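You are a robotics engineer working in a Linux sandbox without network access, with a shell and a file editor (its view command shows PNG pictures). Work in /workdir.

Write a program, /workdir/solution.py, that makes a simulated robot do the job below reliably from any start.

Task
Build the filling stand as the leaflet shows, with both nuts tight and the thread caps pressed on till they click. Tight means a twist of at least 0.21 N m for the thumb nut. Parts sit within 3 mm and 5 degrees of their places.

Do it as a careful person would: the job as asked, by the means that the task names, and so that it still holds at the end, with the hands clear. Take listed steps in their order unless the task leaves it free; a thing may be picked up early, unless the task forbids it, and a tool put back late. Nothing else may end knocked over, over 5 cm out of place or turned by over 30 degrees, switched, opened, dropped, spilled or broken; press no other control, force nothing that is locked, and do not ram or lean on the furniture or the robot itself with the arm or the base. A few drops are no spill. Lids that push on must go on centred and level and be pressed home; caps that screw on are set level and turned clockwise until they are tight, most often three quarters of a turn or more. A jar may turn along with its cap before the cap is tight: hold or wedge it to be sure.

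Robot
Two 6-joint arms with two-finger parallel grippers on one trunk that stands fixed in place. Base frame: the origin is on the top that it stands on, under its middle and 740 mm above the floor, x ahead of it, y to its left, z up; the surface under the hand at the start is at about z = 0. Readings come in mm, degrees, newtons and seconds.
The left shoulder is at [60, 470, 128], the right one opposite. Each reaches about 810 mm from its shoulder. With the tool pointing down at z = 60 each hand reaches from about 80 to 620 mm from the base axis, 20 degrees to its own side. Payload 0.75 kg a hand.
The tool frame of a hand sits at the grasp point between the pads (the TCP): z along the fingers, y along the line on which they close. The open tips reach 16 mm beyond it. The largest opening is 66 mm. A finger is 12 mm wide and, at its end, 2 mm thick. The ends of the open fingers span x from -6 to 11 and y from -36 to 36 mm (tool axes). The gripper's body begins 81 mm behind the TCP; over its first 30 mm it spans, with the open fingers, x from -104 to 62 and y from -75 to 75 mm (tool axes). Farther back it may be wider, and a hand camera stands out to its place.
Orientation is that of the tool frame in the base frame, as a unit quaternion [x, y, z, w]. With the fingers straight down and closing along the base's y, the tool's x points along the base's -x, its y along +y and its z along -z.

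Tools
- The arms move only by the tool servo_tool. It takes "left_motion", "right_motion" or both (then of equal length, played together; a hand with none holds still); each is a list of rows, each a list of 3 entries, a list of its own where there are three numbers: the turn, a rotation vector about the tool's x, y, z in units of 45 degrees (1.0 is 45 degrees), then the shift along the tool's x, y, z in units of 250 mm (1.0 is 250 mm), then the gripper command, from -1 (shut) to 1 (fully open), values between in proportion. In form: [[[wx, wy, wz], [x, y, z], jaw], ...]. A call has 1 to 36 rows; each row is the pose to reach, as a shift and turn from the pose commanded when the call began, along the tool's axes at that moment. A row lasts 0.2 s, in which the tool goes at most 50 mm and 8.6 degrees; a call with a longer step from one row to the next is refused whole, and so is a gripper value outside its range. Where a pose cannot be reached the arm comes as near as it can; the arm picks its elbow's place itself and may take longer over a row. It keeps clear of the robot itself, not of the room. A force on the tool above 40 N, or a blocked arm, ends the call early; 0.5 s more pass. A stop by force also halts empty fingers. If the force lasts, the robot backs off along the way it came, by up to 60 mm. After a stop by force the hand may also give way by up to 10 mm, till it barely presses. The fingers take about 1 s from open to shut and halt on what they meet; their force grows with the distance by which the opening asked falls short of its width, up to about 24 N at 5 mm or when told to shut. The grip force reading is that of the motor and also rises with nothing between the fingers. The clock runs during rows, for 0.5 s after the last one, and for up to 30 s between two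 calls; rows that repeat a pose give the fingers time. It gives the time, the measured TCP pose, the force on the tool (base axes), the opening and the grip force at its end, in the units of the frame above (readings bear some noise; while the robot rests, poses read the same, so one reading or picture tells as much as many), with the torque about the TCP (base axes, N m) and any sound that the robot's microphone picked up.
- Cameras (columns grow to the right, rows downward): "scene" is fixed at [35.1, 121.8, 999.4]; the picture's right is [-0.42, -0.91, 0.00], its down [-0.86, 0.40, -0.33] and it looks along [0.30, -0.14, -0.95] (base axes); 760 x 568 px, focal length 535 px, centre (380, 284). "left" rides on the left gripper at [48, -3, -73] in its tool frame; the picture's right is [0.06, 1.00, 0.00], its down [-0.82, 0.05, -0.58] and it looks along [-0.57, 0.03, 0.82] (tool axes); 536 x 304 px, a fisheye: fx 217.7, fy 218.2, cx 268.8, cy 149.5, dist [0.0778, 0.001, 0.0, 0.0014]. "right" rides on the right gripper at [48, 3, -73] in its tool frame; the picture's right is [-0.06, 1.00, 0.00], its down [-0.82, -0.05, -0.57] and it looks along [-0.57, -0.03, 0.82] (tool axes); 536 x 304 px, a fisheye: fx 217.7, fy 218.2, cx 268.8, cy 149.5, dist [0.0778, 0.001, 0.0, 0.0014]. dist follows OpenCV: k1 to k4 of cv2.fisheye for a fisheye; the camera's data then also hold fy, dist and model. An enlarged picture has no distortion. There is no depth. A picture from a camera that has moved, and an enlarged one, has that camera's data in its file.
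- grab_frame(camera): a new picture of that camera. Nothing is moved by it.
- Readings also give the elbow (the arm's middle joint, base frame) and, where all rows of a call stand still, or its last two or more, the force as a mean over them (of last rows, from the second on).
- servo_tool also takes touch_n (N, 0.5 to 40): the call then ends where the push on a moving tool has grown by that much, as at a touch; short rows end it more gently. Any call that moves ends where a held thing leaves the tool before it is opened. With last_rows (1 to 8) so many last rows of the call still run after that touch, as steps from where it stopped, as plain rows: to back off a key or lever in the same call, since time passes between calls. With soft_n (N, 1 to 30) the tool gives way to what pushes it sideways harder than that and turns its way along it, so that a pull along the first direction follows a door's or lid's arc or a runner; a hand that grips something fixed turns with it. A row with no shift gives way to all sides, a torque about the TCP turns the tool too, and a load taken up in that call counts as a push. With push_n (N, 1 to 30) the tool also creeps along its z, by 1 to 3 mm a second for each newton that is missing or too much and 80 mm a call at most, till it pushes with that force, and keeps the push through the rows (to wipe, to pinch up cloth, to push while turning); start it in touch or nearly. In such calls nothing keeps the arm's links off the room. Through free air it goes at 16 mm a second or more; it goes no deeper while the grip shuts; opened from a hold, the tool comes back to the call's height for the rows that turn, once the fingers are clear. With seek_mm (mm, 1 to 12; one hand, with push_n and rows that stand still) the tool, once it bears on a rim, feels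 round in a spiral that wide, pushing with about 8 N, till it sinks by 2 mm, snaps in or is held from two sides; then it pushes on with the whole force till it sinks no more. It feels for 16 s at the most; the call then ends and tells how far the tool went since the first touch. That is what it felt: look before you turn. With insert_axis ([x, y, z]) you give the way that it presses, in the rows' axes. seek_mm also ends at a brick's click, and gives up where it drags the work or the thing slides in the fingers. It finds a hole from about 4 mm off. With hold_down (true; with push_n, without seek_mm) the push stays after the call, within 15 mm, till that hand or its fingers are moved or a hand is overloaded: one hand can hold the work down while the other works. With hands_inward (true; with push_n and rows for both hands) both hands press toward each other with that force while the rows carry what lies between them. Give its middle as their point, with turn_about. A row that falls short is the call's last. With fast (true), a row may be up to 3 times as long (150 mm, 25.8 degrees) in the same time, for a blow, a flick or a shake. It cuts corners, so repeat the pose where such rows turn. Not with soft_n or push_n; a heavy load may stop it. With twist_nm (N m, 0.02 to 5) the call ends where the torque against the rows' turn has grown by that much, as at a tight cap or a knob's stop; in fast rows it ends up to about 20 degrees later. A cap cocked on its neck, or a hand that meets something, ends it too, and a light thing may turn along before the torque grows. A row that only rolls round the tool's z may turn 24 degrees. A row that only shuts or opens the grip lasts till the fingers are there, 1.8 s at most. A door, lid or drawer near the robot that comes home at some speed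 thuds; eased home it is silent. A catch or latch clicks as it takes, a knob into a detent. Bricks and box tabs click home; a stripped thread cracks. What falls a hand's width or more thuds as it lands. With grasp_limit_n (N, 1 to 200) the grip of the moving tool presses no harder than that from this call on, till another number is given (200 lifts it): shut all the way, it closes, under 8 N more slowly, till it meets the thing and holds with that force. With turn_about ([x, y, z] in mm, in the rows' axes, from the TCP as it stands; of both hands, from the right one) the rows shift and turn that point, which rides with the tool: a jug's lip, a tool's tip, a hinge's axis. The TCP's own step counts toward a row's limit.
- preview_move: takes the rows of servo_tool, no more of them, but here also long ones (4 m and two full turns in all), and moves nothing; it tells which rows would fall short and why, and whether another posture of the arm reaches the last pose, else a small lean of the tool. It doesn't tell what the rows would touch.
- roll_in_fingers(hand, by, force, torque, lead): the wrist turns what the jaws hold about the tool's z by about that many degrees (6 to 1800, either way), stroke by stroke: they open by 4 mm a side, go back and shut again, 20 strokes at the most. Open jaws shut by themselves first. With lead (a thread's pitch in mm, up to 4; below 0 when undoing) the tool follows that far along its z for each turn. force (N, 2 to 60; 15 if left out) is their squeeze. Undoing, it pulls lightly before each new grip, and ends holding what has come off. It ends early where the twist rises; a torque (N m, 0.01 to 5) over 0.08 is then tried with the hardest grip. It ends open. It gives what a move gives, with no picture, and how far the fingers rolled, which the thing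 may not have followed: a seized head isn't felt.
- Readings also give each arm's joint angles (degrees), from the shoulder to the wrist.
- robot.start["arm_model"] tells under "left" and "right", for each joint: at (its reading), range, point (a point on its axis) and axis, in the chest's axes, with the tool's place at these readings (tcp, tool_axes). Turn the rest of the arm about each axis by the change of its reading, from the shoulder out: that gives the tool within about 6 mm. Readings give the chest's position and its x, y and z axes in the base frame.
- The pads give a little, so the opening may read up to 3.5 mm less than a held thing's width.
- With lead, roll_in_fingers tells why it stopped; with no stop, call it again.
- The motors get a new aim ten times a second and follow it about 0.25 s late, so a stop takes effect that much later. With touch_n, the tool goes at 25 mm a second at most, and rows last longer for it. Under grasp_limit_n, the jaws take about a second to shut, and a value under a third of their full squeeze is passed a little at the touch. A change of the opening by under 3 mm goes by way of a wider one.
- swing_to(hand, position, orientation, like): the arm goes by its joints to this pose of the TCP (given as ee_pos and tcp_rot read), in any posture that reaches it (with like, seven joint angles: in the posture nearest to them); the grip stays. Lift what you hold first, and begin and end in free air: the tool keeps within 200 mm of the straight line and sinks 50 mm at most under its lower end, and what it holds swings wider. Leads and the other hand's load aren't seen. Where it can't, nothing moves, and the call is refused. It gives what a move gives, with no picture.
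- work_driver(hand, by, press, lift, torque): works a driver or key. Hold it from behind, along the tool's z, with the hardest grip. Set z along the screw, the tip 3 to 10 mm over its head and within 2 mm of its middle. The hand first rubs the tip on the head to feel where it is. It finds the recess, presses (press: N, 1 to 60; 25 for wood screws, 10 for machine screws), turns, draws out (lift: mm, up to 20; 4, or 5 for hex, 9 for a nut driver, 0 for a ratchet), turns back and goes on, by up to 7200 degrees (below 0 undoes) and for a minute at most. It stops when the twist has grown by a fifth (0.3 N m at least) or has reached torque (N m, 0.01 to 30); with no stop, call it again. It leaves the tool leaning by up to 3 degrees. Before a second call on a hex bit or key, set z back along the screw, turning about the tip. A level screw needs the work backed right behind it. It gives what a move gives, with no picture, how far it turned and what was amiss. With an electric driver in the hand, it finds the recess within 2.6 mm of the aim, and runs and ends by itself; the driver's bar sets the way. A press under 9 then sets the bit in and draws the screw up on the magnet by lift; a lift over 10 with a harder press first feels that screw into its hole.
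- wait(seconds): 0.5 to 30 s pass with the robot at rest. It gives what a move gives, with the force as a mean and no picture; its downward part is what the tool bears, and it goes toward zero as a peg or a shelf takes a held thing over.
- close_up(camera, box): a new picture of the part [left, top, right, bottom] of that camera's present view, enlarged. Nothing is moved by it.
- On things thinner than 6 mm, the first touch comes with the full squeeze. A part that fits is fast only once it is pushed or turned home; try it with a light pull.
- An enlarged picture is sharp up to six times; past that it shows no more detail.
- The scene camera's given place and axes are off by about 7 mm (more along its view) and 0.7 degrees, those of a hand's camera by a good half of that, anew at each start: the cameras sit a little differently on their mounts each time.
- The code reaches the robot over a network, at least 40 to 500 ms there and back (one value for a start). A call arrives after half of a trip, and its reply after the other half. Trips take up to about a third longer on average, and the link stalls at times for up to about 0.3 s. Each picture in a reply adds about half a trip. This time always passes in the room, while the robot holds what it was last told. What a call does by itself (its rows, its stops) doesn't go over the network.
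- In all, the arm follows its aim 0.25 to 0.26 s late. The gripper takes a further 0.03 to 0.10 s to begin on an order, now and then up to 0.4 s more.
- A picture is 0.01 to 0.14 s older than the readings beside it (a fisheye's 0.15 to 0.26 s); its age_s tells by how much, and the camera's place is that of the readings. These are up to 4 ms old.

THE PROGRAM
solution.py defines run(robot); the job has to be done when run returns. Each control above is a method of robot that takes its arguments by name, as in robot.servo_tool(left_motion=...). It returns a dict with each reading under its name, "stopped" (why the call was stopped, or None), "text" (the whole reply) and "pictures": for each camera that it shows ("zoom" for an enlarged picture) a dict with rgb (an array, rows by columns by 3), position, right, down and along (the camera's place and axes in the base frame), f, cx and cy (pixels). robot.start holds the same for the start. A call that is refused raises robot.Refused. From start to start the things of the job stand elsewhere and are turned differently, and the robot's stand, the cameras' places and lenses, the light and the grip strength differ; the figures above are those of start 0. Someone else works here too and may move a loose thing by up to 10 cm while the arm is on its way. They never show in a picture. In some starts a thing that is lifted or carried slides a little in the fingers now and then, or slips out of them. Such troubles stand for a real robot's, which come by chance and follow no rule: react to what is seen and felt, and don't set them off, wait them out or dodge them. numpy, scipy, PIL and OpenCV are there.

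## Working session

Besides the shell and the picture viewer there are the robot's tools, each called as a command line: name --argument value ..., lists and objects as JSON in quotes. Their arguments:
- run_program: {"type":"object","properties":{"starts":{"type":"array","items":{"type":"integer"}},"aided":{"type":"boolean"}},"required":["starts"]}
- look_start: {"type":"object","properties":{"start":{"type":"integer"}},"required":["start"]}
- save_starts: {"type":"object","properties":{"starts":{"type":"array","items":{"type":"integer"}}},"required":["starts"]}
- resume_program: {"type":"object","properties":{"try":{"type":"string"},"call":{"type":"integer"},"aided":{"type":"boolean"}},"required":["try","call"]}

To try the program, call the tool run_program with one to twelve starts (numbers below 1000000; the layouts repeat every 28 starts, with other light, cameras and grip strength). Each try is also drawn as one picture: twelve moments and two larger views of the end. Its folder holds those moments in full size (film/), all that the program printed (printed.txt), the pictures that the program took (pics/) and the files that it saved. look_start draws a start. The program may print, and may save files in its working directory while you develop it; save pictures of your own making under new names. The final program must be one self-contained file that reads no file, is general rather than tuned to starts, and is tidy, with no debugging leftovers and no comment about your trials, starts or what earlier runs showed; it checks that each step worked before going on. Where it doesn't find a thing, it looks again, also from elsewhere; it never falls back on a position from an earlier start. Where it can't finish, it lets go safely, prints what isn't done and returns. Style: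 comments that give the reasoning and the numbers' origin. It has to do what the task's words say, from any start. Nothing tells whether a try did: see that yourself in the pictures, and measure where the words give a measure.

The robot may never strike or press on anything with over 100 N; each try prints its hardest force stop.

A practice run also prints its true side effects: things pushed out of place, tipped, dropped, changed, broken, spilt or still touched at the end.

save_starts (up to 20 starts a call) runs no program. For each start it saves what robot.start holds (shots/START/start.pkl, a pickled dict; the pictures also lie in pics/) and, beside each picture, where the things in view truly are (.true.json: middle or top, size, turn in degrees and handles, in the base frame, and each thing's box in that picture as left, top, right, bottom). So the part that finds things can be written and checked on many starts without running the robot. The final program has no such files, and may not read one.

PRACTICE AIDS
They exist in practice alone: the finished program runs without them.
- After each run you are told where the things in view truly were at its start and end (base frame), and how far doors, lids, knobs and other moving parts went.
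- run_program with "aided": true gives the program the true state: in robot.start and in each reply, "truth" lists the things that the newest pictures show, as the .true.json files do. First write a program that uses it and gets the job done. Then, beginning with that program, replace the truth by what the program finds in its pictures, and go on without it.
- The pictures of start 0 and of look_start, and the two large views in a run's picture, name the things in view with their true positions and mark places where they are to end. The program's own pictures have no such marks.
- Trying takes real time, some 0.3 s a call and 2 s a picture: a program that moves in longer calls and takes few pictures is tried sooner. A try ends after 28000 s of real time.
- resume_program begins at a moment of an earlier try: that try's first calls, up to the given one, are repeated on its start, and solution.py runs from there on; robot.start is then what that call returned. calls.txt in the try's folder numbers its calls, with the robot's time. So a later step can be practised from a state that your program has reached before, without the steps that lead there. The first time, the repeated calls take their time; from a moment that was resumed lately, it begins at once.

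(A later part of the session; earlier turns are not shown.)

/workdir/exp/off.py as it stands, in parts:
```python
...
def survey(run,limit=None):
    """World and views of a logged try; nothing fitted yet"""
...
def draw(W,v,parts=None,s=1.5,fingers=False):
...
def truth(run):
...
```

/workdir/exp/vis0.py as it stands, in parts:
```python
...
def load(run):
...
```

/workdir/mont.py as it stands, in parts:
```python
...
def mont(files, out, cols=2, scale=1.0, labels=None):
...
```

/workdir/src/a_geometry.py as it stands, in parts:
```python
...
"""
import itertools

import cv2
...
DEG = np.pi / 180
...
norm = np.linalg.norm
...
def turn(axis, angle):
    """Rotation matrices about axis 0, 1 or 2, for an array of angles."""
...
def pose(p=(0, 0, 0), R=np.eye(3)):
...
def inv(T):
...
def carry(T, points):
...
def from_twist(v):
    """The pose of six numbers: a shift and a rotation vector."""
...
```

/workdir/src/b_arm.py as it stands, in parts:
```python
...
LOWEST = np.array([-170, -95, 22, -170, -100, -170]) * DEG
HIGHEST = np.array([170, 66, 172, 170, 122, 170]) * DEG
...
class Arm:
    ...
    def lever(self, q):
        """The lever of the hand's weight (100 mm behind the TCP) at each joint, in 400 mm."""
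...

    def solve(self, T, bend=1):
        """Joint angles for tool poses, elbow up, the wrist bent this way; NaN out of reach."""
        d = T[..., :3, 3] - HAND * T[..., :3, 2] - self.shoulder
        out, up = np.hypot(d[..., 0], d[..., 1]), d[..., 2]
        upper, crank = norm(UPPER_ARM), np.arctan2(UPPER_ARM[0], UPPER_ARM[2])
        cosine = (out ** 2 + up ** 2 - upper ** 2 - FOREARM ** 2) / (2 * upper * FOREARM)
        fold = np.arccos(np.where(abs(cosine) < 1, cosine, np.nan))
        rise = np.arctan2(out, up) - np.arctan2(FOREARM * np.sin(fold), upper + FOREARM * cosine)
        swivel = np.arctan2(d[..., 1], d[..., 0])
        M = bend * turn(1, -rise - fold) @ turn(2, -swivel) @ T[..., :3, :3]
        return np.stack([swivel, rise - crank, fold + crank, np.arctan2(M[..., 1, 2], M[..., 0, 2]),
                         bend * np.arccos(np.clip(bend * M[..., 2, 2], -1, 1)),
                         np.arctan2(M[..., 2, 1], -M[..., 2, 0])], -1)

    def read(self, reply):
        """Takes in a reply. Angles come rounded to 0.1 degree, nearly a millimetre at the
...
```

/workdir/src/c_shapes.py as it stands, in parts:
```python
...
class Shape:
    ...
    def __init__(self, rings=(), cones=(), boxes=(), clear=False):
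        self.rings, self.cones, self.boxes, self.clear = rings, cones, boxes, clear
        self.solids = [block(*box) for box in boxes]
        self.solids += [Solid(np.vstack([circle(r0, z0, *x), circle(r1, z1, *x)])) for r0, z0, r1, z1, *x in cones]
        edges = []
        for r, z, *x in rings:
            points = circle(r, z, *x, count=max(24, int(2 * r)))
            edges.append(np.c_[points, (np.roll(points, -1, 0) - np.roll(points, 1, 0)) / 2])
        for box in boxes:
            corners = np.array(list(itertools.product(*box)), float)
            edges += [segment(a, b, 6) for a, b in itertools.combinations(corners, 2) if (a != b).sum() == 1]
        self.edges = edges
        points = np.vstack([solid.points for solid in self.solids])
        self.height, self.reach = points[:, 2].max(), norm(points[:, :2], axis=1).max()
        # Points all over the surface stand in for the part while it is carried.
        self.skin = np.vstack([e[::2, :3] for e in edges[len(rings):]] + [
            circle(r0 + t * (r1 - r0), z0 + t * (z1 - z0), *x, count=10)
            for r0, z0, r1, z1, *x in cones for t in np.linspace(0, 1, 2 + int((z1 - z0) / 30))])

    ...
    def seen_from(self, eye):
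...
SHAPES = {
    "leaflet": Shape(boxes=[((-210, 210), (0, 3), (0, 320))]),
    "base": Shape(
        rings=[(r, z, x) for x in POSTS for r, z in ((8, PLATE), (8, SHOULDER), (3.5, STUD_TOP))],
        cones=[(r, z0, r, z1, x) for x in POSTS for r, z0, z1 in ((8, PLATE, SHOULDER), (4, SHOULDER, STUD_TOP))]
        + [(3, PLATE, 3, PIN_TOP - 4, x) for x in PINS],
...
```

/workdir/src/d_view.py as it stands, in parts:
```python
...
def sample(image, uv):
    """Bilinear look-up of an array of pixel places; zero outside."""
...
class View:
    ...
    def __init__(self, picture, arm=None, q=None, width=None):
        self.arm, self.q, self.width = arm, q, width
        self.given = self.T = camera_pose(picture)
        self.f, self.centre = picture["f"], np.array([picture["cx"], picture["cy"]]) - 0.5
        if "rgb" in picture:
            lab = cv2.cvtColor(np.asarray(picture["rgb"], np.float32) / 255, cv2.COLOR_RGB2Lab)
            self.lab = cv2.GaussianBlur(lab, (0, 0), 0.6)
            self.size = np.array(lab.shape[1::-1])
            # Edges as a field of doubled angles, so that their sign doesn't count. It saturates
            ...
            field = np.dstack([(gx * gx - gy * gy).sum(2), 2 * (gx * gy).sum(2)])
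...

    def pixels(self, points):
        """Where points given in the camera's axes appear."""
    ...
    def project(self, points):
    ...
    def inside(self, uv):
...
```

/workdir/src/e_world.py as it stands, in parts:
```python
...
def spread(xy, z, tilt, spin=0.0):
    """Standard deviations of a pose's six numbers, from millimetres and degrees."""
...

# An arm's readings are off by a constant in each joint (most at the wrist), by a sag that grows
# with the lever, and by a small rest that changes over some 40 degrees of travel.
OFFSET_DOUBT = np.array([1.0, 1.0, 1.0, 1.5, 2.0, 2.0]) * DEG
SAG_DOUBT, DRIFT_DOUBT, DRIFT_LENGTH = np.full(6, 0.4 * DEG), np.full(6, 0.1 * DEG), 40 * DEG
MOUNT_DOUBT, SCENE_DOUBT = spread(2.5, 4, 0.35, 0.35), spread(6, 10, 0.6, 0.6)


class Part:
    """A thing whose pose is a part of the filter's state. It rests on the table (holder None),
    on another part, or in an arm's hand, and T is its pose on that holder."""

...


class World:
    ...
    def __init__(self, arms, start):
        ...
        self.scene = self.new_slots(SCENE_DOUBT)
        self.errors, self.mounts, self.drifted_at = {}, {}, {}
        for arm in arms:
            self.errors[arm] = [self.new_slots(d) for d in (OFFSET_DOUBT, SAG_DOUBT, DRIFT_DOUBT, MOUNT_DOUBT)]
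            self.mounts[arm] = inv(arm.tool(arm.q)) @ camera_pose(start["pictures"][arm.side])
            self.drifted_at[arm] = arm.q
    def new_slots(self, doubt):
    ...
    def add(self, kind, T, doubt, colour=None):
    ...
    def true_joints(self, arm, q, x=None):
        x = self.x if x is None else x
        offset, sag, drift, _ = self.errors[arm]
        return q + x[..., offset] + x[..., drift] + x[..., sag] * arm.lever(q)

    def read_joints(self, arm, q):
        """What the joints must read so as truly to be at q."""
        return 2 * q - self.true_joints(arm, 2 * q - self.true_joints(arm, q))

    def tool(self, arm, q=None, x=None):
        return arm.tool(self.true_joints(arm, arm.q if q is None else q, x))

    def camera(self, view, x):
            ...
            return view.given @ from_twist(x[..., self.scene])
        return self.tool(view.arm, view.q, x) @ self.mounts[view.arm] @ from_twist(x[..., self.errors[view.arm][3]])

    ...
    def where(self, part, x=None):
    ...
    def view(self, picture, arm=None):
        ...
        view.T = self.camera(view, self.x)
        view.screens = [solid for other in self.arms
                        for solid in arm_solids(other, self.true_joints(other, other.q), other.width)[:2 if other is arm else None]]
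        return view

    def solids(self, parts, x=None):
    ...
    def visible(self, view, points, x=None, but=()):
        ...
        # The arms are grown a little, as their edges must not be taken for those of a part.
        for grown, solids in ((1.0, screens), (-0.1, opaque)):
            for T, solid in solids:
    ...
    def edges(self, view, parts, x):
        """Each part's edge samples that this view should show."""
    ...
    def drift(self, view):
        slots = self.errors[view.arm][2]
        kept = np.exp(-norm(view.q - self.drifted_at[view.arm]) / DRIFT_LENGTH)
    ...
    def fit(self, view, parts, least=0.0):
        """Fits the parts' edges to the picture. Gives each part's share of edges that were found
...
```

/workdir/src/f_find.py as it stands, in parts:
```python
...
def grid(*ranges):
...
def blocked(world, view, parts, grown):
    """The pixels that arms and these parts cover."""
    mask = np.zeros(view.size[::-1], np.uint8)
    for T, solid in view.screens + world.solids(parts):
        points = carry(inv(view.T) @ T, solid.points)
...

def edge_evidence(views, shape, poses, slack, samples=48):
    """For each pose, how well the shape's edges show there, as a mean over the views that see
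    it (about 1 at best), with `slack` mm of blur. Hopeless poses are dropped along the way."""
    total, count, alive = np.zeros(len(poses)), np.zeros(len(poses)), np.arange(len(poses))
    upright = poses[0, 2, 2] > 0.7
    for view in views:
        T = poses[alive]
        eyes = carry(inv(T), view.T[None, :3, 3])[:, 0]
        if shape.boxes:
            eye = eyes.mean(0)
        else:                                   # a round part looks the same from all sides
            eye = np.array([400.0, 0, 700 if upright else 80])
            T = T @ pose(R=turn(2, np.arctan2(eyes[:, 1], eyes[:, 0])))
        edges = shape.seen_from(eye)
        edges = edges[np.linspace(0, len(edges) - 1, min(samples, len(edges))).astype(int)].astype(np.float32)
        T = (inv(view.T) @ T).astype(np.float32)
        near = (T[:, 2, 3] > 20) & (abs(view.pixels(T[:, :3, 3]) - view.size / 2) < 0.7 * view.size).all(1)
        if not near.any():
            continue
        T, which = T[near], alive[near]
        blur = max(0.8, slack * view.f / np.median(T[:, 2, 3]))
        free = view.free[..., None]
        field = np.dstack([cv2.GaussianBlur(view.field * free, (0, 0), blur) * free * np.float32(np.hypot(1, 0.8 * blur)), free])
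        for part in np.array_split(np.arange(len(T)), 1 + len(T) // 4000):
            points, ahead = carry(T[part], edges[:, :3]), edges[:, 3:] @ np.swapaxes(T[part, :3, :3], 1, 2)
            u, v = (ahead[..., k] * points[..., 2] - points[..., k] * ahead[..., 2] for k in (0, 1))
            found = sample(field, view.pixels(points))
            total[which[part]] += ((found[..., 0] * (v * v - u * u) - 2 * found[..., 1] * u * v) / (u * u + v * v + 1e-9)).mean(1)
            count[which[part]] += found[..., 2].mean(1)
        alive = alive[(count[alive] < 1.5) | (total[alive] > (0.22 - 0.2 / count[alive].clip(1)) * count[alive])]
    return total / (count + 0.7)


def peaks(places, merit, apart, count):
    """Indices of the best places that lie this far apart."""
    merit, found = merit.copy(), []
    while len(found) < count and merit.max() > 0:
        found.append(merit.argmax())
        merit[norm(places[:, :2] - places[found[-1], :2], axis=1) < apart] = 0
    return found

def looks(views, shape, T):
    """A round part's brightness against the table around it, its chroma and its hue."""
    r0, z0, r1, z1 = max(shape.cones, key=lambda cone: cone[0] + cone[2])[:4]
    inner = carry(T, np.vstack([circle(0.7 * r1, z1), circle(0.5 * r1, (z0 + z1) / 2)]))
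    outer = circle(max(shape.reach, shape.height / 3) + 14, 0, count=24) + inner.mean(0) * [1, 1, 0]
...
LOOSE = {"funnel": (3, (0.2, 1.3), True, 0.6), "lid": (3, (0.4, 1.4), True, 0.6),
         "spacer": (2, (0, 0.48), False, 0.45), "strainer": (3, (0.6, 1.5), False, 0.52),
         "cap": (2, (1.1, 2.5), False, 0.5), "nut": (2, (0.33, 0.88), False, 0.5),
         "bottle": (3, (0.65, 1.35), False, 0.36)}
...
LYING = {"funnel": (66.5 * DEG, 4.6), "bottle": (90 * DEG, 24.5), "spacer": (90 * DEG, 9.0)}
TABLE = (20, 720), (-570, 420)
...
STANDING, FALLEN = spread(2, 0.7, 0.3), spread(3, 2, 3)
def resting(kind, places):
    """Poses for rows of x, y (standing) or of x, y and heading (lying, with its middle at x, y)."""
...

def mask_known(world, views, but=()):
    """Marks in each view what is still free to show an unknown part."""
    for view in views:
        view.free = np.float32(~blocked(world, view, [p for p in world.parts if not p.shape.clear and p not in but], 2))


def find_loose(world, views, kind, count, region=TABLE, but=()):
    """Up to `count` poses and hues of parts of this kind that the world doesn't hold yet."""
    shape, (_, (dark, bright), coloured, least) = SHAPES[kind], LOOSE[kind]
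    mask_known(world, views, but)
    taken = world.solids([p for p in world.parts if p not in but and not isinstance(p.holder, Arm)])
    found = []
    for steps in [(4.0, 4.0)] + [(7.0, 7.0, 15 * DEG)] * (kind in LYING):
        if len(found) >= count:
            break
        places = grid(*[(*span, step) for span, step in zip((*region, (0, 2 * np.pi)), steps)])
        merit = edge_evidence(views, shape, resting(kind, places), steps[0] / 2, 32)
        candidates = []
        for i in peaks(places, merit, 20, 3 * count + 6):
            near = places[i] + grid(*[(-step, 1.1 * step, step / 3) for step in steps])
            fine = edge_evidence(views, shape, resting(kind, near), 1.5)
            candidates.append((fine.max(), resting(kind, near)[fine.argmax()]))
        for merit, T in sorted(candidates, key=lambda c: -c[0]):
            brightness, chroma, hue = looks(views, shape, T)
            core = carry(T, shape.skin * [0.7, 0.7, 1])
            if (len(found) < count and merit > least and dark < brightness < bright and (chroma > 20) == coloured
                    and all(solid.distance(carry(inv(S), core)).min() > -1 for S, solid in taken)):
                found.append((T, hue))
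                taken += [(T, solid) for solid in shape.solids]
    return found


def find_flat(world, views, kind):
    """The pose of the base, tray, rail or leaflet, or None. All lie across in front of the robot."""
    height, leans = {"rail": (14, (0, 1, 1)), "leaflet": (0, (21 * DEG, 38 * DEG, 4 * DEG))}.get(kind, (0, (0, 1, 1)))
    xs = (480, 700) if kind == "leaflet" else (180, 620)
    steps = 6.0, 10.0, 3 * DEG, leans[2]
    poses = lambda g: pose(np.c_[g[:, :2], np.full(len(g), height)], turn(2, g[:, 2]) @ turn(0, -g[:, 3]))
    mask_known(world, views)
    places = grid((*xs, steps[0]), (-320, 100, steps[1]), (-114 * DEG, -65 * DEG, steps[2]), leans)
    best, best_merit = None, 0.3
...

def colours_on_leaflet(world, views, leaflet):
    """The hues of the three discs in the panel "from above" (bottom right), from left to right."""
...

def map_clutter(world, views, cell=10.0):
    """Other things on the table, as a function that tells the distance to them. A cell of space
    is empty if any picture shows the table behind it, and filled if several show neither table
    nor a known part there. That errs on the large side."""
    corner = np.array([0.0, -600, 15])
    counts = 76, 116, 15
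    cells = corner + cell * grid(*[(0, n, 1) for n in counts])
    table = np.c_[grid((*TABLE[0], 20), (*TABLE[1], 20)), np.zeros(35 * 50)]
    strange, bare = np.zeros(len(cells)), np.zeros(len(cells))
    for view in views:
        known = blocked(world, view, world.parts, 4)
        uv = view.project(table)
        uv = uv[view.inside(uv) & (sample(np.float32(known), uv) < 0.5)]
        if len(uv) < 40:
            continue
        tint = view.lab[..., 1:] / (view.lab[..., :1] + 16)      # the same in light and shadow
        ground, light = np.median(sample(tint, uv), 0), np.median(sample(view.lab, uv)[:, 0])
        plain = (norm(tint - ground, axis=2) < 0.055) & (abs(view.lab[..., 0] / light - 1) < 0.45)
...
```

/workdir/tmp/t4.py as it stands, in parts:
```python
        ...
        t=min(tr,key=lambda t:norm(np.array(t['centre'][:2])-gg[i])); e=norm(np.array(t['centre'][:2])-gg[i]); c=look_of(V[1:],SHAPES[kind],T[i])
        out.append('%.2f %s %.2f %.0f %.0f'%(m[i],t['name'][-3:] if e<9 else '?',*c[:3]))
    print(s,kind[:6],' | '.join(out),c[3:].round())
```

```bash
cd /workdir; export OMP_NUM_THREADS=1 OPENBLAS_NUM_THREADS=1; cat > tmp/t7.py <<'E'
exec(open('/workdir/exp/off.py').read())
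World0=World
class World(World0):
    def __init__(s,arms,start):
        World0.__init__(s,arms,start); s.feet={a:s.new_slots(spread(8,4,TILT)) for a in arms}
    def tool(s,arm,q=None,x=None):
        xx=s.x if x is None else x
        return pose(arm.shoulder)@from_twist(xx[...,s.feet[arm]])@pose(-arm.shoulder)@World0.tool(s,arm,q,x)
TILT=0.3
for s in sys.argv[1:]:
  run='runs/008_start'+s; C,W,V=survey(run,20); tr={t['name']:t for t in truth(run)}
  P=[W.add(k,pose([*tr[n]['centre'][:2],z],turn(2,tr[n]['yaw']*DEG)),spread(.3,dz,.05,.3)) for k,n,z,dz in(('base','stand base',0,.1),('tray','drip tray',0,.1),('rail','funnel rail',14,.5))]
  for t in truth(run):
      k={'filling funnel':'funnel','funnel lid':'lid','strainer':'strainer','spacer':'spacer'}.get(t['name'])
      if k and t['tilt']<5: W.add(k,pose([*t['centre'][:2],t['foot_top_z'][0]]),spread(.3,.4,.3))
  for rep in range(2):
      for v in V: W.fit(v,P)
  sh=np.array([W.fit(v,W.parts) for v in V])
  sd=np.sqrt(np.diag(W.P))
  for a in W.arms: print(s,a.side[0],W.x[W.feet[a]][:3],W.x[W.feet[a]][3:5]/DEG,'sd',sd[W.feet[a]][:3],'off',W.x[W.errors[a][0]]/DEG,'mnt',W.x[W.errors[a][3]][:3],'%.2f'%np.nanmean(sh[7:15] if a.side=='right' else sh[15:]))
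E
(python3 tmp/t7.py 0 4 7 11 > tmp/o1.txt &  python3 tmp/t7.py 12 15 3 8 > tmp/o2.txt; wait); cat tmp/o1.txt tmp/o2.txt
```

```text
0 r [ 7.23 -0.6   0.02] [ 0.24 -0.2 ] sd [0.63 0.55 1.02] off [ 0.21  0.28 -0.12 -0.71  2.16  2.11] mnt [-1.69  4.98 -8.25] 0.76
0 l [1.87 3.47 1.76] [-0.12 -0.27] sd [1.04 1.35 1.66] off [ 0.5   0.41  0.01 -2.21  0.14  2.07] mnt [-0.55 -1.1   5.8 ] 0.80
4 r [12.96 -3.76  0.08] [0.08 0.19] sd [0.6  0.55 1.04] off [-1.02 -0.2  -0.24  3.36  3.82 -0.81] mnt [-1.92  4.02 -7.32] 0.77
4 l [ 2.95 -0.31  0.25] [ 0.11 -0.35] sd [1.15 1.43 1.7 ] off [-0.53  0.51  0.03  1.6   0.78  1.23] mnt [ 1.08 -0.    1.64] 0.81
7 r [-6.97 -1.48 -2.3 ] [0.18 0.02] sd [0.58 0.52 1.02] off [-0.72  0.11 -0.28  2.38 -1.42  2.69] mnt [-0.51 -0.23  2.04] 0.81
7 l [ 6.77  0.69 -0.82] [-0.05  0.04] sd [1.23 1.47 1.79] off [-0.28  0.05 -0.13 -0.02  1.46  5.38] mnt [-1.95 -2.2  -2.33] 0.82
11 r [-12.16  -1.99  -0.45] [0.07 0.07] sd [0.63 0.57 1.03] off [ 0.09  0.23 -0.48  0.26 -2.79 -1.72] mnt [0.31 2.9  0.74] 0.75
11 l [ 0.84 -2.16  3.99] [-0.16 -0.28] sd [1.1  1.39 1.8 ] off [-0.18  0.26 -0.14  1.1   0.43  0.37] mnt [1.97 1.12 6.81] 0.83
12 r [ 7.46 -3.24 -0.47] [0.1  0.39] sd [0.58 0.53 1.02] off [-0.74 -0.26 -0.36  2.41  2.41  0.06] mnt [ 1.02 -3.65 -5.12] 0.73
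12 l [  3.82 -13.32  -8.13] [ 0.26 -0.17] sd [1.3  1.49 1.82] off [ 1.03 -1.02  2.12 -2.04  0.75 -0.18] mnt [-3.03  2.78 -4.31] 0.41
15 r [-7.71 -1.72  1.02] [ 0.17 -0.38] sd [0.6  0.54 0.99] off [-0.73  0.76 -0.22  2.53 -2.27  2.2 ] mnt [ 2.24 -4.85  2.33] 0.73
15 l [ 2.23 -0.66  1.69] [-0.    0.02] sd [1.11 1.35 1.69] off [-0.69 -0.01 -0.5   1.62  1.09  0.67] mnt [1.33 3.67 8.92] 0.80
3 r [ 1.71 -3.51  0.54] [0.08 0.16] sd [0.59 0.54 1.02] off [-0.87  0.06 -0.09  3.1   0.33 -0.94] mnt [-0.29 -3.1   1.  ] 0.72
3 l [ 3.43 -5.71 -0.86] [-0.19  0.46] sd [1.18 1.43 1.75] off [-0.26 -1.15 -0.5   1.    2.07  2.56] mnt [-1.04  0.2   1.14] 0.78
8 r [0.31 0.47 0.42] [-0.1   0.11] sd [0.6  0.55 1.02] off [ 0.79  0.12 -0.3  -2.25  0.53 -4.3 ] mnt [0.34 1.18 2.68] 0.79
8 l [-9.09 -0.27  0.56] [-0.1  -0.46] sd [1.22 1.52 1.85] off [-0.93  0.13 -0.93  4.5  -1.2  -0.04] mnt [ 7.17 -3.9   7.47] 0.45
```

```bash
cd /workdir
python3 - <<'E'
import re
def sub(f,a,b,n=1):
    s=open(f).read(); assert s.count(a)>=1,(f,a); open(f,'w').write(s.replace(a,b) if n==0 else s.replace(a,b,n))
f='src/e_world.py'
sub(f,'''# An arm's readings are off by a constant in each joint (most at the wrist), by a sag that grows
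# with the lever, and by a small rest that changes over some 40 degrees of travel.
OFFSET_DOUBT = np.array([1.0, 1.0, 1.0, 1.5, 2.0, 2.0]) * DEG
SAG_DOUBT, DRIFT_DOUBT, DRIFT_LENGTH = np.full(6, 0.4 * DEG), np.full(6, 0.1 * DEG), 40 * DEG
MOUNT_DOUBT, SCENE_DOUBT = spread(2.5, 4, 0.35, 0.35), spread(6, 10, 0.6, 0.6)
''','''# An arm's readings are off by a constant in each joint (most at the wrist), by a sag that grows
# with the lever, by a small rest that changes over some 40 degrees of travel, and by where its
# foot truly stands. The cameras' doubts are those that the robot's description gives.
OFFSET_DOUBT = np.array([0.7, 0.6, 0.6, 2.0, 2.0, 2.4]) * DEG
SAG_DOUBT, DRIFT_DOUBT, DRIFT_LENGTH = np.full(6, 0.3 * DEG), np.full(6, 0.1 * DEG), 40 * DEG
FOOT_DOUBT, MOUNT_DOUBT, SCENE_DOUBT = spread(6, 2, 0.2), spread(2.8, 5, 0.35, 0.35), spread(6, 10, 0.6, 0.6)
''')
sub(f,'''        self.errors, self.mounts, self.drifted_at = {}, {}, {}
        for arm in arms:
            self.errors[arm] = [self.new_slots(d) for d in (OFFSET_DOUBT, SAG_DOUBT, DRIFT_DOUBT, MOUNT_DOUBT)]
''','''        self.errors, self.mounts, self.drifted_at = {}, {}, {}
        for arm in arms:
            self.errors[arm] = Errors(*map(self.new_slots, (OFFSET_DOUBT, SAG_DOUBT, DRIFT_DOUBT, FOOT_DOUBT, MOUNT_DOUBT)))
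''')
sub(f,'''

class Part:''','''Errors = collections.namedtuple("Errors", "offset sag drift foot mount")


class Part:''')
sub(f,'''        x = self.x if x is None else x
        offset, sag, drift, _ = self.errors[arm]
        return q + x[..., offset] + x[..., drift] + x[..., sag] * arm.lever(q)

    def read_joints(self, arm, q):
        """What the joints must read so as truly to be at q."""
        return 2 * q - self.true_joints(arm, 2 * q - self.true_joints(arm, q))

    def tool(self, arm, q=None, x=None):
        return arm.tool(self.true_joints(arm, arm.q if q is None else q, x))
''','''        x, slots = self.x if x is None else x, self.errors[arm]
        return q + x[..., slots.offset] + x[..., slots.drift] + x[..., slots.sag] * arm.lever(q)

    def foot(self, arm, x=None):
        shift = from_twist((self.x if x is None else x)[..., self.errors[arm].foot])
        return pose(arm.shoulder) @ shift @ pose(-arm.shoulder)

    def tool(self, arm, q=None, x=None):
        """Where the tool truly is when the joints read q."""
        return self.foot(arm, x) @ arm.tool(self.true_joints(arm, arm.q if q is None else q, x))

    def posture(self, arm, T):
        """What the joints must read so that the tool truly is at T; NaN if they can't."""
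        q = arm.solve(inv(self.foot(arm)) @ T)
        q = 2 * q - self.true_joints(arm, q)
        return np.where(((q > LOWEST) & (q < HIGHEST)).all(-1, keepdims=True), q, np.nan)

    def arm_solids(self, arm, x=None):
        foot = self.foot(arm, x)
        return [(foot @ T, solid) for T, solid in arm_solids(arm, self.true_joints(arm, arm.q, x), arm.width)]
''')
sub(f,"from_twist(x[..., self.errors[view.arm][3]])","from_twist(x[..., self.errors[view.arm].mount])")
sub(f,"slots = self.errors[view.arm][2]","slots = self.errors[view.arm].drift")
sub(f,'''        view.screens = [solid for other in self.arms
                        for solid in arm_solids(other, self.true_joints(other, other.q), other.width)[:2 if other is arm else None]]
        return view
''','''        view.others = [solid for other in self.arms if other is not arm for solid in self.arm_solids(other)]
        return view

    def screens(self, view, x=None):
        """The arms as they stood in the picture; of the camera's own arm only the fingers show."""
        if view.arm is None:
            return view.others
        T = self.tool(view.arm, view.q, x)
        return view.others + [(T @ pose(side * view.width / 2 * Y), solid) for side, solid in FINGERS.items()]
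''')
sub(f,'''        x = self.x if x is None else x
        eye, screens = view.T[:3, 3], view.screens
        if view.arm:
            screens = arm_solids(view.arm, self.true_joints(view.arm, view.q, x), view.width)[:2] + [
                (T, solid) for T, solid in screens if solid not in FINGERS.values()]
        seen = view.inside(view.project(points))
''','''        eye, seen = view.T[:3, 3], view.inside(view.project(points))
''')
sub(f,"for grown, solids in ((1.0, screens), (-0.1, opaque)):","for grown, solids in ((1.0, self.screens(view, x)), (-0.1, opaque)):")
sub('src/a_geometry.py',"import itertools\n","import collections\nimport itertools\n")
sub('src/f_find.py',"view.screens + world.solids(parts)","world.screens(view) + world.solids(parts)")
sub('src/b_arm.py','''    def solve(self, T, bend=1):
        """Joint angles for tool poses, elbow up, the wrist bent this way; NaN out of reach."""''','''    def solve(self, T):
        """Joint angles for tool poses, with the elbow up and the wrist bent down; NaN out of reach."""''')
sub('src/b_arm.py',"M = bend * turn(1,","M = turn(1,")
sub('src/b_arm.py',"bend * np.arccos(np.clip(bend * M[..., 2, 2], -1, 1)),\n                         np.arctan2(M[..., 2, 1]","np.arccos(np.clip(M[..., 2, 2], -1, 1)), np.arctan2(M[..., 2, 1]")
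E
cat > tmp/t8.py <<'E'
exec(open('/workdir/exp/off.py').read())
for s in sys.argv[1:]:
  run='runs/008_start'+s; t0=time.process_time()
  C,W,V=survey(run,20)
  for kind in('base','tray','rail'):
    T=find_flat(W,V[:1],kind); W.add(kind,T,spread(10,.5 if kind=='rail' else .1,.05,2))
  t1=time.process_time()
  P=W.parts[:3]; log=[]
  n=lambda v:-sum(map(len,W.edges(v,P,W.x)))
  pend=V[:7]+sorted(V[7:],key=n)
  for rep in range(3):
    sh=[W.fit(v,P,.4) for v in pend]; pend=[v for v,x in zip(pend,sh) if (x<.4).any()]; log.append([V.index(v) for v in pend])
  W.P*=4
  sh=np.array([W.fit(v,P,.4) for v in V])
  print(s,'%.0f %.0f'%(t1-t0,time.process_time()-t1),log,np.nanmin(np.c_[sh,np.full(20,9)],1)[7:])
  pickle.dump((W.x,W.P,[(p.kind,p.T,0) for p in W.parts]),open(f'tmp/cal{s}.pkl','wb'))
E
export OMP_NUM_THREADS=1 OPENBLAS_NUM_THREADS=1
(python3 tmp/t8.py 0 1 2 3 4 6 > tmp/o1.txt 2>&1 &  python3 tmp/t8.py 7 8 11 12 15 18 > tmp/o2.txt 2>&1; wait); cat tmp/o1.txt tmp/o2.txt
```

```text
0 5 4 [[], [], []] [0.75 0.62 0.92 0.85 0.81 0.61 0.54 0.74 0.53 0.79 0.7  0.69 0.76]
1 5 4 [[], [], []] [0.66 0.69 0.9  0.75 0.81 0.68 0.71 0.63 0.77 0.92 0.71 0.72 0.66]
2 4 4 [[], [], []] [0.66 0.52 0.85 0.65 0.6  0.57 0.65 0.63 0.69 0.67 0.79 0.74 0.78]
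3 5 4 [[], [], []] [0.62 0.55 0.88 0.76 0.52 0.55 0.74 0.56 0.76 0.67 0.79 0.74 0.43]
4 5 5 [[19], [], []] [0.7  0.65 0.9  0.71 0.75 0.61 0.57 0.56 0.68 0.63 0.78 0.74 0.45]
6 4 4 [[], [], []] [0.59 0.7  0.64 0.56 0.63 0.64 0.52 0.63 0.72 0.87 0.72 0.63 0.73]
7 5 4 [[], [], []] [0.76 0.57 0.83 0.84 0.89 0.76 0.81 0.59 0.64 0.75 0.81 0.71 0.86]
8 5 4 [[], [], []] [0.81 0.64 0.89 0.75 0.84 0.5  0.51 0.6  0.65 0.62 0.74 0.69 0.72]
11 4 4 [[15], [], []] [0.7  0.62 0.86 0.71 0.59 0.75 0.82 0.66 0.34 0.72 0.77 0.76 0.76]
12 4 5 [[13], [13], [13]] [0.4  0.51 0.87 0.72 0.73 0.61 0.28 0.64 0.7  0.64 0.79 0.73 0.81]
15 4 5 [[], [], []] [0.67 0.58 0.75 0.53 0.42 0.69 0.76 0.68 0.58 0.65 0.69 0.62 0.67]
18 4 4 [[], [], []] [0.72 0.77 0.83 0.7  0.65 0.68 0.71 0.52 0.58 0.49 0.75 0.65 0.77]
```

```bash
cd /workdir; python3 - <<'E'
s=open('src/f_find.py').read()
a=s.index('def edge_evidence'); b=s.index('def peaks')
s=s[:a]+'''def edge_evidence(views, shape, poses, slack, samples=48):
    """For each pose, how well the shape's edges show there, as a mean over the views that see
    it (about 1 at best), with `slack` mm of blur. Hopeless poses are dropped along the way."""
    total, count, alive = np.zeros(len(poses)), np.zeros(len(poses)), np.arange(len(poses))
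    poses = poses.astype(np.float32)
    for view in views:
        back = inv(view.T).astype(np.float32)
        spots = carry(back, poses[alive, :3, 3])
        near = (spots[:, 2] > 20) & (abs(view.pixels(spots) - view.size / 2) < 0.5 * view.size + 0.2 * view.f).all(1)
        if not near.any():
            continue
        which, T = alive[near], back @ poses[alive[near]]
        eyes = -np.einsum("nij,ni->nj", T[:, :3, :3], T[:, :3, 3])
        eye = eyes.mean(0)
        if not shape.boxes:                     # a round part looks the same from all sides
            eye = np.array([400.0, 0, 700 if poses[0, 2, 2] > 0.7 else 80])
            T[:, :3, :3] = T[:, :3, :3] @ turn(2, np.arctan2(eyes[:, 1], eyes[:, 0])).astype(np.float32)
        edges = shape.seen_from(eye)
        edges = edges[np.linspace(0, len(edges) - 1, min(samples, len(edges))).astype(int)].astype(np.float32)
        blur = max(0.8, slack * view.f / np.median(T[:, 2, 3]))
        free = view.free[..., None]
        field = np.dstack([cv2.GaussianBlur(view.field * free, (0, 0), blur) * free * np.float32(np.hypot(1, 0.8 * blur)), free])
        for some in np.array_split(np.arange(len(T)), 1 + len(T) // 1500):
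            ahead = [T[some, k, :3] @ edges[:, 3:].T for k in range(3)]
            x, y, z = (T[some, k, :3] @ edges[:, :3].T + T[some, k, 3:] for k in range(3))
            x, y = x / z, y / z
            u, v = ahead[0] - x * ahead[2], ahead[1] - y * ahead[2]
            found = cv2.remap(field, *(w * np.float32(view.f) + np.float32(c) for w, c in zip((x, y), view.centre)), cv2.INTER_LINEAR)
            total[which[some]] += ((found[..., 0] * (v * v - u * u) - 2 * found[..., 1] * u * v) / (u * u + v * v + 1e-9)).mean(1)
            count[which[some]] += found[..., 2].mean(1)
        alive = alive[(count[alive] < 1.5) | (total[alive] > (0.22 - 0.2 / count[alive].clip(1)) * count[alive])]
    return total / (count + 0.7)


def best_places(views, shape, poses, ranges, count, samples):
    """Searches a grid of places, then finely round its best ones; gives merits and poses."""
    places, steps = grid(*ranges), np.array(ranges)[:, 2]
    merit = edge_evidence(views, shape, poses(places), steps[0] / 2, samples)
    near = places[peaks(places, merit, 20, count), None] + grid(*[(-step, 1.1 * step, step / 3) for step in steps])
    if not len(near):
        return []
    near = poses(near.reshape(-1, len(steps))).reshape(len(near), -1, 4, 4)
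    merit = edge_evidence(views, shape, near.reshape(-1, 4, 4), 1.5, 2 * samples).reshape(len(near), -1)
    return sorted(((m.max(), T[m.argmax()]) for m, T in zip(merit, near)), key=lambda found: -found[0])


'''+s[b:]
a=s.index('        places = grid(*[(*span, step)'); b=s.index('            brightness, chroma, hue = looks')
s=s[:a]+'''        ranges = [(*span, step) for span, step in zip((*region, (0, 2 * np.pi)), steps)]
        for merit, T in best_places(views, shape, lambda g: resting(kind, g), ranges, 3 * count + 8, 32):
'''+s[b:]
s=s.replace('''            core = carry(T, shape.skin * [0.7, 0.7, 1])
''','''            core = carry(T, shape.skin * [0.7, 0.7, 1])
            if DEBUG: DEBUG.append((kind, merit, T, brightness, chroma))
''')
s+='DEBUG=[0]\n'
open('src/f_find.py','w').write(s)
E
cat >> exp/off.py <<'E'
def restore(W,f):
    x,P,parts=pickle.load(open(f,'rb'))
    for k,T,h in parts: W.add(k,T,STANDING).hue=h
    W.x,W.P=x,P
E
cat > tmp/t9.py <<'E'
exec(open('/workdir/exp/off.py').read())
for s in sys.argv[1:]:
  run='runs/008_start'+s; C,W,V=survey(run,20); restore(W,f'tmp/cal{s}.pkl'); t0=time.process_time(); del DEBUG[1:]
  for v in V: v.T=W.camera(v,W.x)
  L=W.add('leaflet',find_flat(W,V[:1]+V[7:10],'leaflet'),spread(3,1,2,1)); t1=time.process_time()
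  print(s,'leaflet',L.T[:3,3].round(),(np.arccos(L.T[2,2])/DEG).round())
  for kind in LOOSE:
    n=len(DEBUG); F=find_loose(W,V[1:],kind,LOOSE[kind][0])
    for T,hue in F: W.add(kind,T,STANDING if T[2,2]>.9 else FALLEN).hue=hue
    if len(F)<LOOSE[kind][0] or any(T[2,2]<.9 for T,h in F):
        print('  ',kind,len(F),' '.join('%s(%.0f,%.0f) %.2f %.2f %.0f;'%('~'*int(T[2,2]<.9),*T[:2,3],m,b,c) for i,(k,m,T,b,c) in enumerate(DEBUG[n:]) if i%17<4))
  print('   time %.0f %.0f'%(t1-t0,time.process_time()-t1))
  pickle.dump((W.x,W.P,[(p.kind,p.T,getattr(p,'hue',0)) for p in W.parts]),open(f'tmp/w{s}.pkl','wb'))
E
export OMP_NUM_THREADS=1 OPENBLAS_NUM_THREADS=1
(python3 tmp/t9.py 0 1 2 3 4 6 > tmp/o1.txt 2>&1 &  python3 tmp/t9.py 7 8 11 12 15 18 > tmp/o2.txt 2>&1; wait); cat tmp/o1.txt tmp/o2.txt
```

```text
0 leaflet [ 544. -118.    0.] 29.0
   nut 1 (75,-207) 0.77 0.56 2; (409,-322) 0.70 0.89 3; (201,-370) 0.68 nan nan; (383,-191) 0.65 nan nan;
   time 4 14
1 leaflet [ 540. -165.    0.] 29.0
   time 4 15
2 leaflet [ 550. -110.    0.] 29.0
   time 4 15
3 leaflet [ 549. -142.    0.] 29.0
   time 4 15
4 leaflet [ 538. -110.    0.] 33.0
   time 4 15
6 leaflet [ 548. -162.    0.] 29.0
   funnel 2 (256,141) 1.10 0.48 34; (260,50) 1.06 0.32 28; (407,-259) 0.41 0.95 8; (401,-157) 0.37 nan nan; ~(281,-196) 0.67 nan nan; ~(278,-257) 0.66 nan nan; ~(278,-231) 0.65 nan nan; ~(276,-266) 0.59 nan nan;
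   time 4 21
/workdir/src/f_find.py:45: RuntimeWarning: divide by zero encountered in divide
  x, y = x / z, y / z
/workdir/src/f_find.py:48: RuntimeWarning: invalid value encountered in subtract
  total[which[some]] += ((found[..., 0] * (v * v - u * u) - 2 * found[..., 1] * u * v) / (u * u + v * v + 1e-9)).mean(1)
/workdir/src/f_find.py:48: RuntimeWarning: invalid value encountered in multiply
  total[which[some]] += ((found[..., 0] * (v * v - u * u) - 2 * found[..., 1] * u * v) / (u * u + v * v + 1e-9)).mean(1)
7 leaflet [ 546. -110.    0.] 29.0
   time 4 15
Traceback (most recent call last):
  File "/workdir/tmp/t9.py", line 6, in <module>
    print(s,'leaflet',L.T[:3,3].round(),(np.arccos(L.T[2,2])/DEG).round())
                      ~~~^^^^^^
TypeError: 'NoneType' object is not subscriptable
```

```bash
cd /workdir; rm -f tmp/m.png; python3 mont.py tmp/m.png 4 0.5 $(for s in 0 1 2 3 4 6 7 8 11 12 15 18; do ls runs/008_start$s/pics/*_scene.png | tail -1; done)
```

```text
(no output)
```

View /workdir/tmp/m.png

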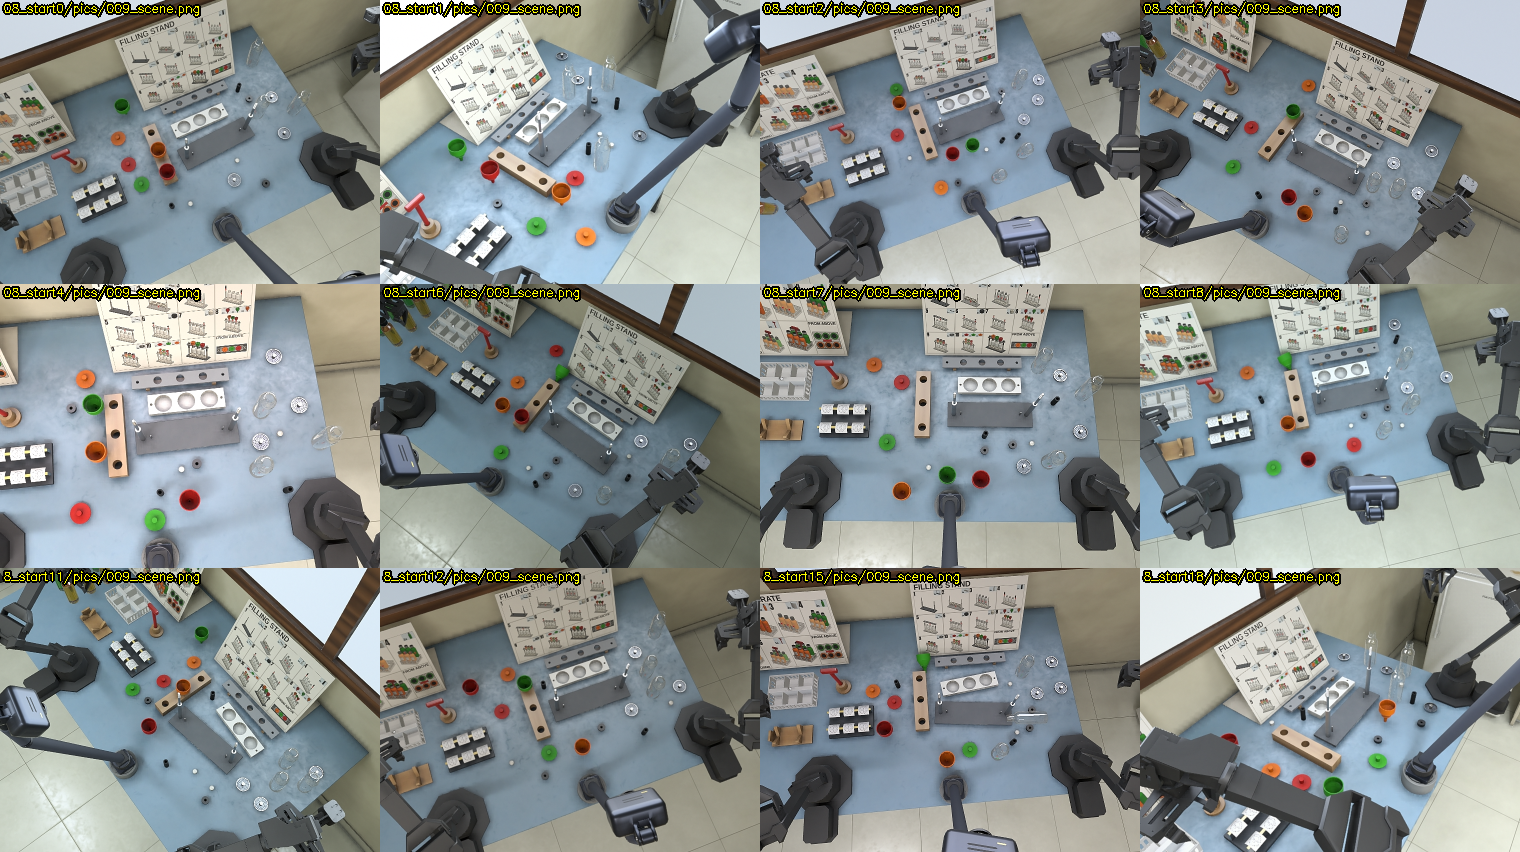

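```bash
cd /workdir; python3 - <<'E'
s=open('src/f_find.py').read()
a=s.index('def best_places'); b=s.index('def peaks')
s=s[:a]+'''def best_places(views, shape, poses, places, steps, count, samples):
    """Tries all places, then a finer grid round the best ones; gives merits and poses."""
    merit = edge_evidence(views, shape, poses(places), steps[0] / 2, samples)
    near = places[peaks(places, merit, 20, count), None] + grid(*[(-step, 1.1 * step, step / 3) for step in steps])
    if not len(near):
        return []
    near = poses(near.reshape(-1, len(steps))).reshape(len(near), -1, 4, 4)
    merit = edge_evidence(views, shape, near.reshape(-1, 4, 4), 1.5, 2 * samples).reshape(len(near), -1)
    return sorted(((m.max(), T[m.argmax()]) for m, T in zip(merit, near)), key=lambda found: -found[0])


'''+s[b:]
s=s.replace("while len(found) < count and merit.max() > 0:","while len(found) < count and merit.max(initial=0) > 0:")
s=s.replace("            x, y = x / z, y / z\n","            x, y = x / z.clip(1), y / z.clip(1)\n")
a=s.index('def mask_known'); b=s.index('def colours_on_leaflet')
s=s[:a]+'''def mask_known(world, views, but=()):
    """Marks in each view what is still free to show an unknown part, and what is bare table."""
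    table = np.c_[grid((*TABLE[0], 20), (*TABLE[1], 20)), np.zeros(35 * 50)]
    for view in views:
        view.T = world.camera(view, world.x)
        view.free = np.float32(~blocked(world, view, [p for p in world.parts if not p.shape.clear and p not in but], 2))
        if view.bare is None:
            uv = view.project(table)
            uv = uv[sample(view.free, uv) > 0.5]
            tint = view.lab[..., 1:] / (view.lab[..., :1] + 16)      # the same in light and shadow
            view.bare = np.zeros(view.size[::-1], bool)
            if len(uv) > 10:
                ground, light = np.median(sample(tint, uv), 0), np.median(sample(view.lab, uv)[:, 0])
                view.bare = (norm(tint - ground, axis=2) < 0.055) & (abs(view.lab[..., 0] / light - 1) < 0.45)


def votes(views, points, mask):
    """In how many views the mask holds at each point, and how many see that point at all."""
    found = np.zeros((len(points), 2))
    for view in views:
        found += sample(np.dstack([view.free * mask(view), view.free]), view.project(points))
    return found.T


def find_loose(world, views, kind, count, region=TABLE, but=()):
    """Up to `count` poses and hues of parts of this kind that the world doesn't hold yet."""
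    shape, (_, (dark, bright), coloured, least) = SHAPES[kind], LOOSE[kind]
    mask_known(world, views, but)
    taken = world.solids([p for p in world.parts if p not in but and not isinstance(p.holder, Arm)])
    poses, found = lambda places: resting(kind, places), []
    likely = lambda view: shape.clear | ~view.bare & ((norm(view.lab[..., 1:], axis=2) > 20) == coloured)
    for steps in [(4.0, 4.0)] + [(7.0, 7.0, 15 * DEG)] * (kind in LYING):
        if len(found) >= count:
            break
        places = grid(*[(*span, step) for span, step in zip((*region, (0, 2 * np.pi)), steps)])
        yes, seen = votes(views, carry(poses(places), shape.heart[None])[:, 0], likely)
        for merit, T in best_places(views, shape, poses, places[yes > 0.3 + 0.4 * seen], steps, 3 * count + 6, 32):
            brightness, chroma, hue = looks(views, shape, T)
            core = carry(T, shape.skin * [0.7, 0.7, 1])
            if DEBUG: DEBUG.append((kind, merit, T, brightness, chroma))
            if (len(found) < count and merit > least and dark < brightness < bright and (chroma > 20) == coloured
                    and all(solid.distance(carry(inv(S), core)).min() > -1 for S, solid in taken)):
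                found.append((T, hue))
                taken += [(T, solid) for solid in shape.solids]
    return found


def find_flat(world, views, kind, region=((180, 620), (-320, 100))):
    """The pose of the base, tray, rail or leaflet, or None. All lie across in front of the robot;
    the rail rests on blocks, and the leaflet leans back."""
    height, lean = {"rail": (14, 0), "leaflet": (0, 29.5 * DEG)}.get(kind, (0, 0))
    poses = lambda g: pose(np.c_[g[:, :2], np.full(len(g), height)], turn(2, g[:, 2]) @ turn(0, -lean))
    steps = 6.0, 10.0, 3 * DEG
    places = grid(*[(*span, step) for span, step in zip((*region, (-114 * DEG, -65 * DEG)), steps)])
    mask_known(world, views)
    found = best_places(views, SHAPES[kind], poses, places, steps, 8, 80)
    return found[0][1] if found and found[0][0] > 0.25 else None


'''+s[b:]
a=s.index('def map_clutter')
s=s[:a]+'''def map_clutter(world, views, cell=10.0):
    """Other things on the table, as a function that tells the distance to them. A cell of space
    is filled if several pictures show something unknown there, hardly any shows the table behind
    it, and the cell below is filled too. That errs on the large side."""
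    corner, counts = np.array([0.0, -600, 15]), (76, 116, 15)
    mask_known(world, views)
    strange, seen = votes(views, corner + cell * grid(*[(0, n, 1) for n in counts]), lambda view: ~view.bare)
    filled = np.logical_and.accumulate(((strange > 2.5) & (strange > 0.87 * seen)).reshape(counts), axis=2)
    distances = cell * (ndimage.distance_transform_edt(~filled) - 0.5)

    def distance(points):
        index = np.moveaxis((points - corner) / cell, -1, 0)
        above = np.maximum(index[2] - counts[2] + 1, 0) * cell
        return np.hypot(ndimage.map_coordinates(distances, index, order=1, mode="nearest").clip(0), above)
    return distance
DEBUG=[0]
'''
s=s.replace('''    r0, z0, r1, z1 = max(shape.cones, key=lambda cone: cone[0] + cone[2])[:4]
''','''    _, z0, r1, z1 = shape.widest
''')
open('src/f_find.py','w').write(s)
def sub(f,a,b):
    s=open(f).read(); assert a in s,(f,a); open(f,'w').write(s.replace(a,b,1))
sub('src/c_shapes.py','''        # Points all over''','''        self.widest = max(cones, key=lambda cone: cone[0] + cone[2], default=(0, 0, 0, 0))[:4]
        self.heart = Z * (self.widest[1] + self.widest[3]) / 2
        # Points all over''')
sub('src/d_view.py','''        self.arm, self.q, self.width = arm, q, width
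''','''        self.arm, self.q, self.width = arm, q, width
        self.others, self.free, self.bare = [], None, None
''')
sub('tmp/t9.py',"find_flat(W,V[:1]+V[7:10],'leaflet')","find_flat(W,V[:1]+V[7:10],'leaflet',np.add.outer(W.parts[2].T[:2,3]+[70,0],[0,0])+[[-60,60],[-120,120]])")
sub('tmp/t9.py',"i%17<4","i%15<3")
E
export OMP_NUM_THREADS=1 OPENBLAS_NUM_THREADS=1
(python3 tmp/t9.py 0 1 2 3 4 6 > tmp/o1.txt 2>&1 &  python3 tmp/t9.py 7 8 11 12 15 18 > tmp/o2.txt 2>&1; wait); cat tmp/o1.txt tmp/o2.txt
```

```text
0 leaflet [ 544. -118.    0.] 29.0
   nut 1 (75,-207) 0.76 0.56 2; (409,-322) 0.69 0.89 3; (492,-214) 0.57 nan nan;
   time 0 8
1 leaflet [ 540. -164.    0.] 29.0
   time 0 10
2 leaflet [ 552. -110.    0.] 29.0
   time 1 9
3 leaflet [ 548. -143.    0.] 29.0
   time 1 9
4 leaflet [ 538. -115.    0.] 29.0
   time 0 11
6 leaflet [ 548. -160.    0.] 29.0
   funnel 2 (256,141) 1.11 0.48 34; (260,50) 1.06 0.32 28; (248,130) 0.35 0.55 31; ~(582,26) 0.47 1.15 61; ~(587,67) 0.45 1.07 61; ~(639,103) 0.39 0.65 46;
   time 0 13
7 leaflet [ 546. -110.    0.] 29.0
   time 0 9
8 leaflet [554. -81.   0.] 29.0
   funnel 3 (95,106) 1.14 0.29 32; (244,153) 1.08 0.48 42; (476,267) 0.44 0.82 51; ~(590,108) 0.71 1.04 63; ~(582,87) 0.61 1.00 63; ~(572,153) 0.52 1.02 64;
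   time 0 12
11 leaflet [552. -63.   0.] 29.0
   time 0 10
12 leaflet [ 540. -121.    0.] 29.0
   time 0 11
15 leaflet [ 548. -106.    0.] 29.0
   funnel 2 (101,19) 1.20 0.49 37; (231,238) 1.03 0.29 33; (387,283) 0.53 0.94 47; ~(585,94) 0.64 1.02 61; ~(580,59) 0.61 1.12 61; ~(440,333) 0.47 0.94 53;
   bottle 3 (116,-171) 0.61 0.93 7; (439,-311) 0.59 0.91 4; (505,-2) 0.37 nan nan; ~(223,102) 0.60 1.16 17; ~(699,86) 0.59 nan nan; ~(713,86) 0.55 nan nan;
   time 1 21
18 leaflet [ 548. -120.    0.] 29.0
   time 1 13
```

```bash
cd /workdir; export OMP_NUM_THREADS=1 OPENBLAS_NUM_THREADS=1; cat > tmp/t10.py <<'E'
exec(open('/workdir/exp/off.py').read())
ims=[]
for s in (6,8,15):
  run=f'runs/008_start{s}'; C,W,V=survey(run,20); restore(W,f'tmp/w{s}.pkl')
  for t in truth(run):
    if t['tilt']>5:
      print(s,t); c=np.array(t['centre']); n=0
      for i in (1,2,3,4,5,6,16,15,17,7,8,9,10,11):
        v=V[i]; v.T=W.camera(v,W.x); uv=v.project(c[None])[0]
        if v.inside(uv[None])[0] and n<4:
          im=draw(W,v,s=1); r=int(85*v.f/norm(c-v.T[:3,3])); im=cv2.getRectSubPix(im,(2*r,2*r),tuple(uv)); ims.append(cv2.resize(im,(300,300),interpolation=cv2.INTER_CUBIC)); n+=1
mont(ims,'tmp/m.png',4)
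E
rm -f tmp/m.png; python3 tmp/t10.py
```

```text
6 {'name': 'filling funnel', 'centre': [505.0, 48.0, 22.0], 'size': [56.0, 56.0, 78.0], 'yaw': 62.0, 'tilt': 63, 'foot_top_z': [-31.0, 75.0]}
8 {'name': 'filling funnel', 'centre': [506.0, 102.0, 19.0], 'size': [56.0, 56.0, 78.0], 'yaw': 111.0, 'tilt': 68, 'foot_top_z': [-27.0, 66.0]}
15 {'name': 'uncapped bottle', 'centre': [240.0, -303.0, 26.0], 'size': [50.0, 48.0, 154.0], 'yaw': -2.0, 'tilt': 88, 'foot_top_z': [-11.0, 62.0]}
15 {'name': 'filling funnel', 'centre': [505.0, 74.0, 22.0], 'size': [56.0, 56.0, 78.0], 'yaw': -18.0, 'tilt': 63, 'foot_top_z': [-24.0, 69.0]}
```

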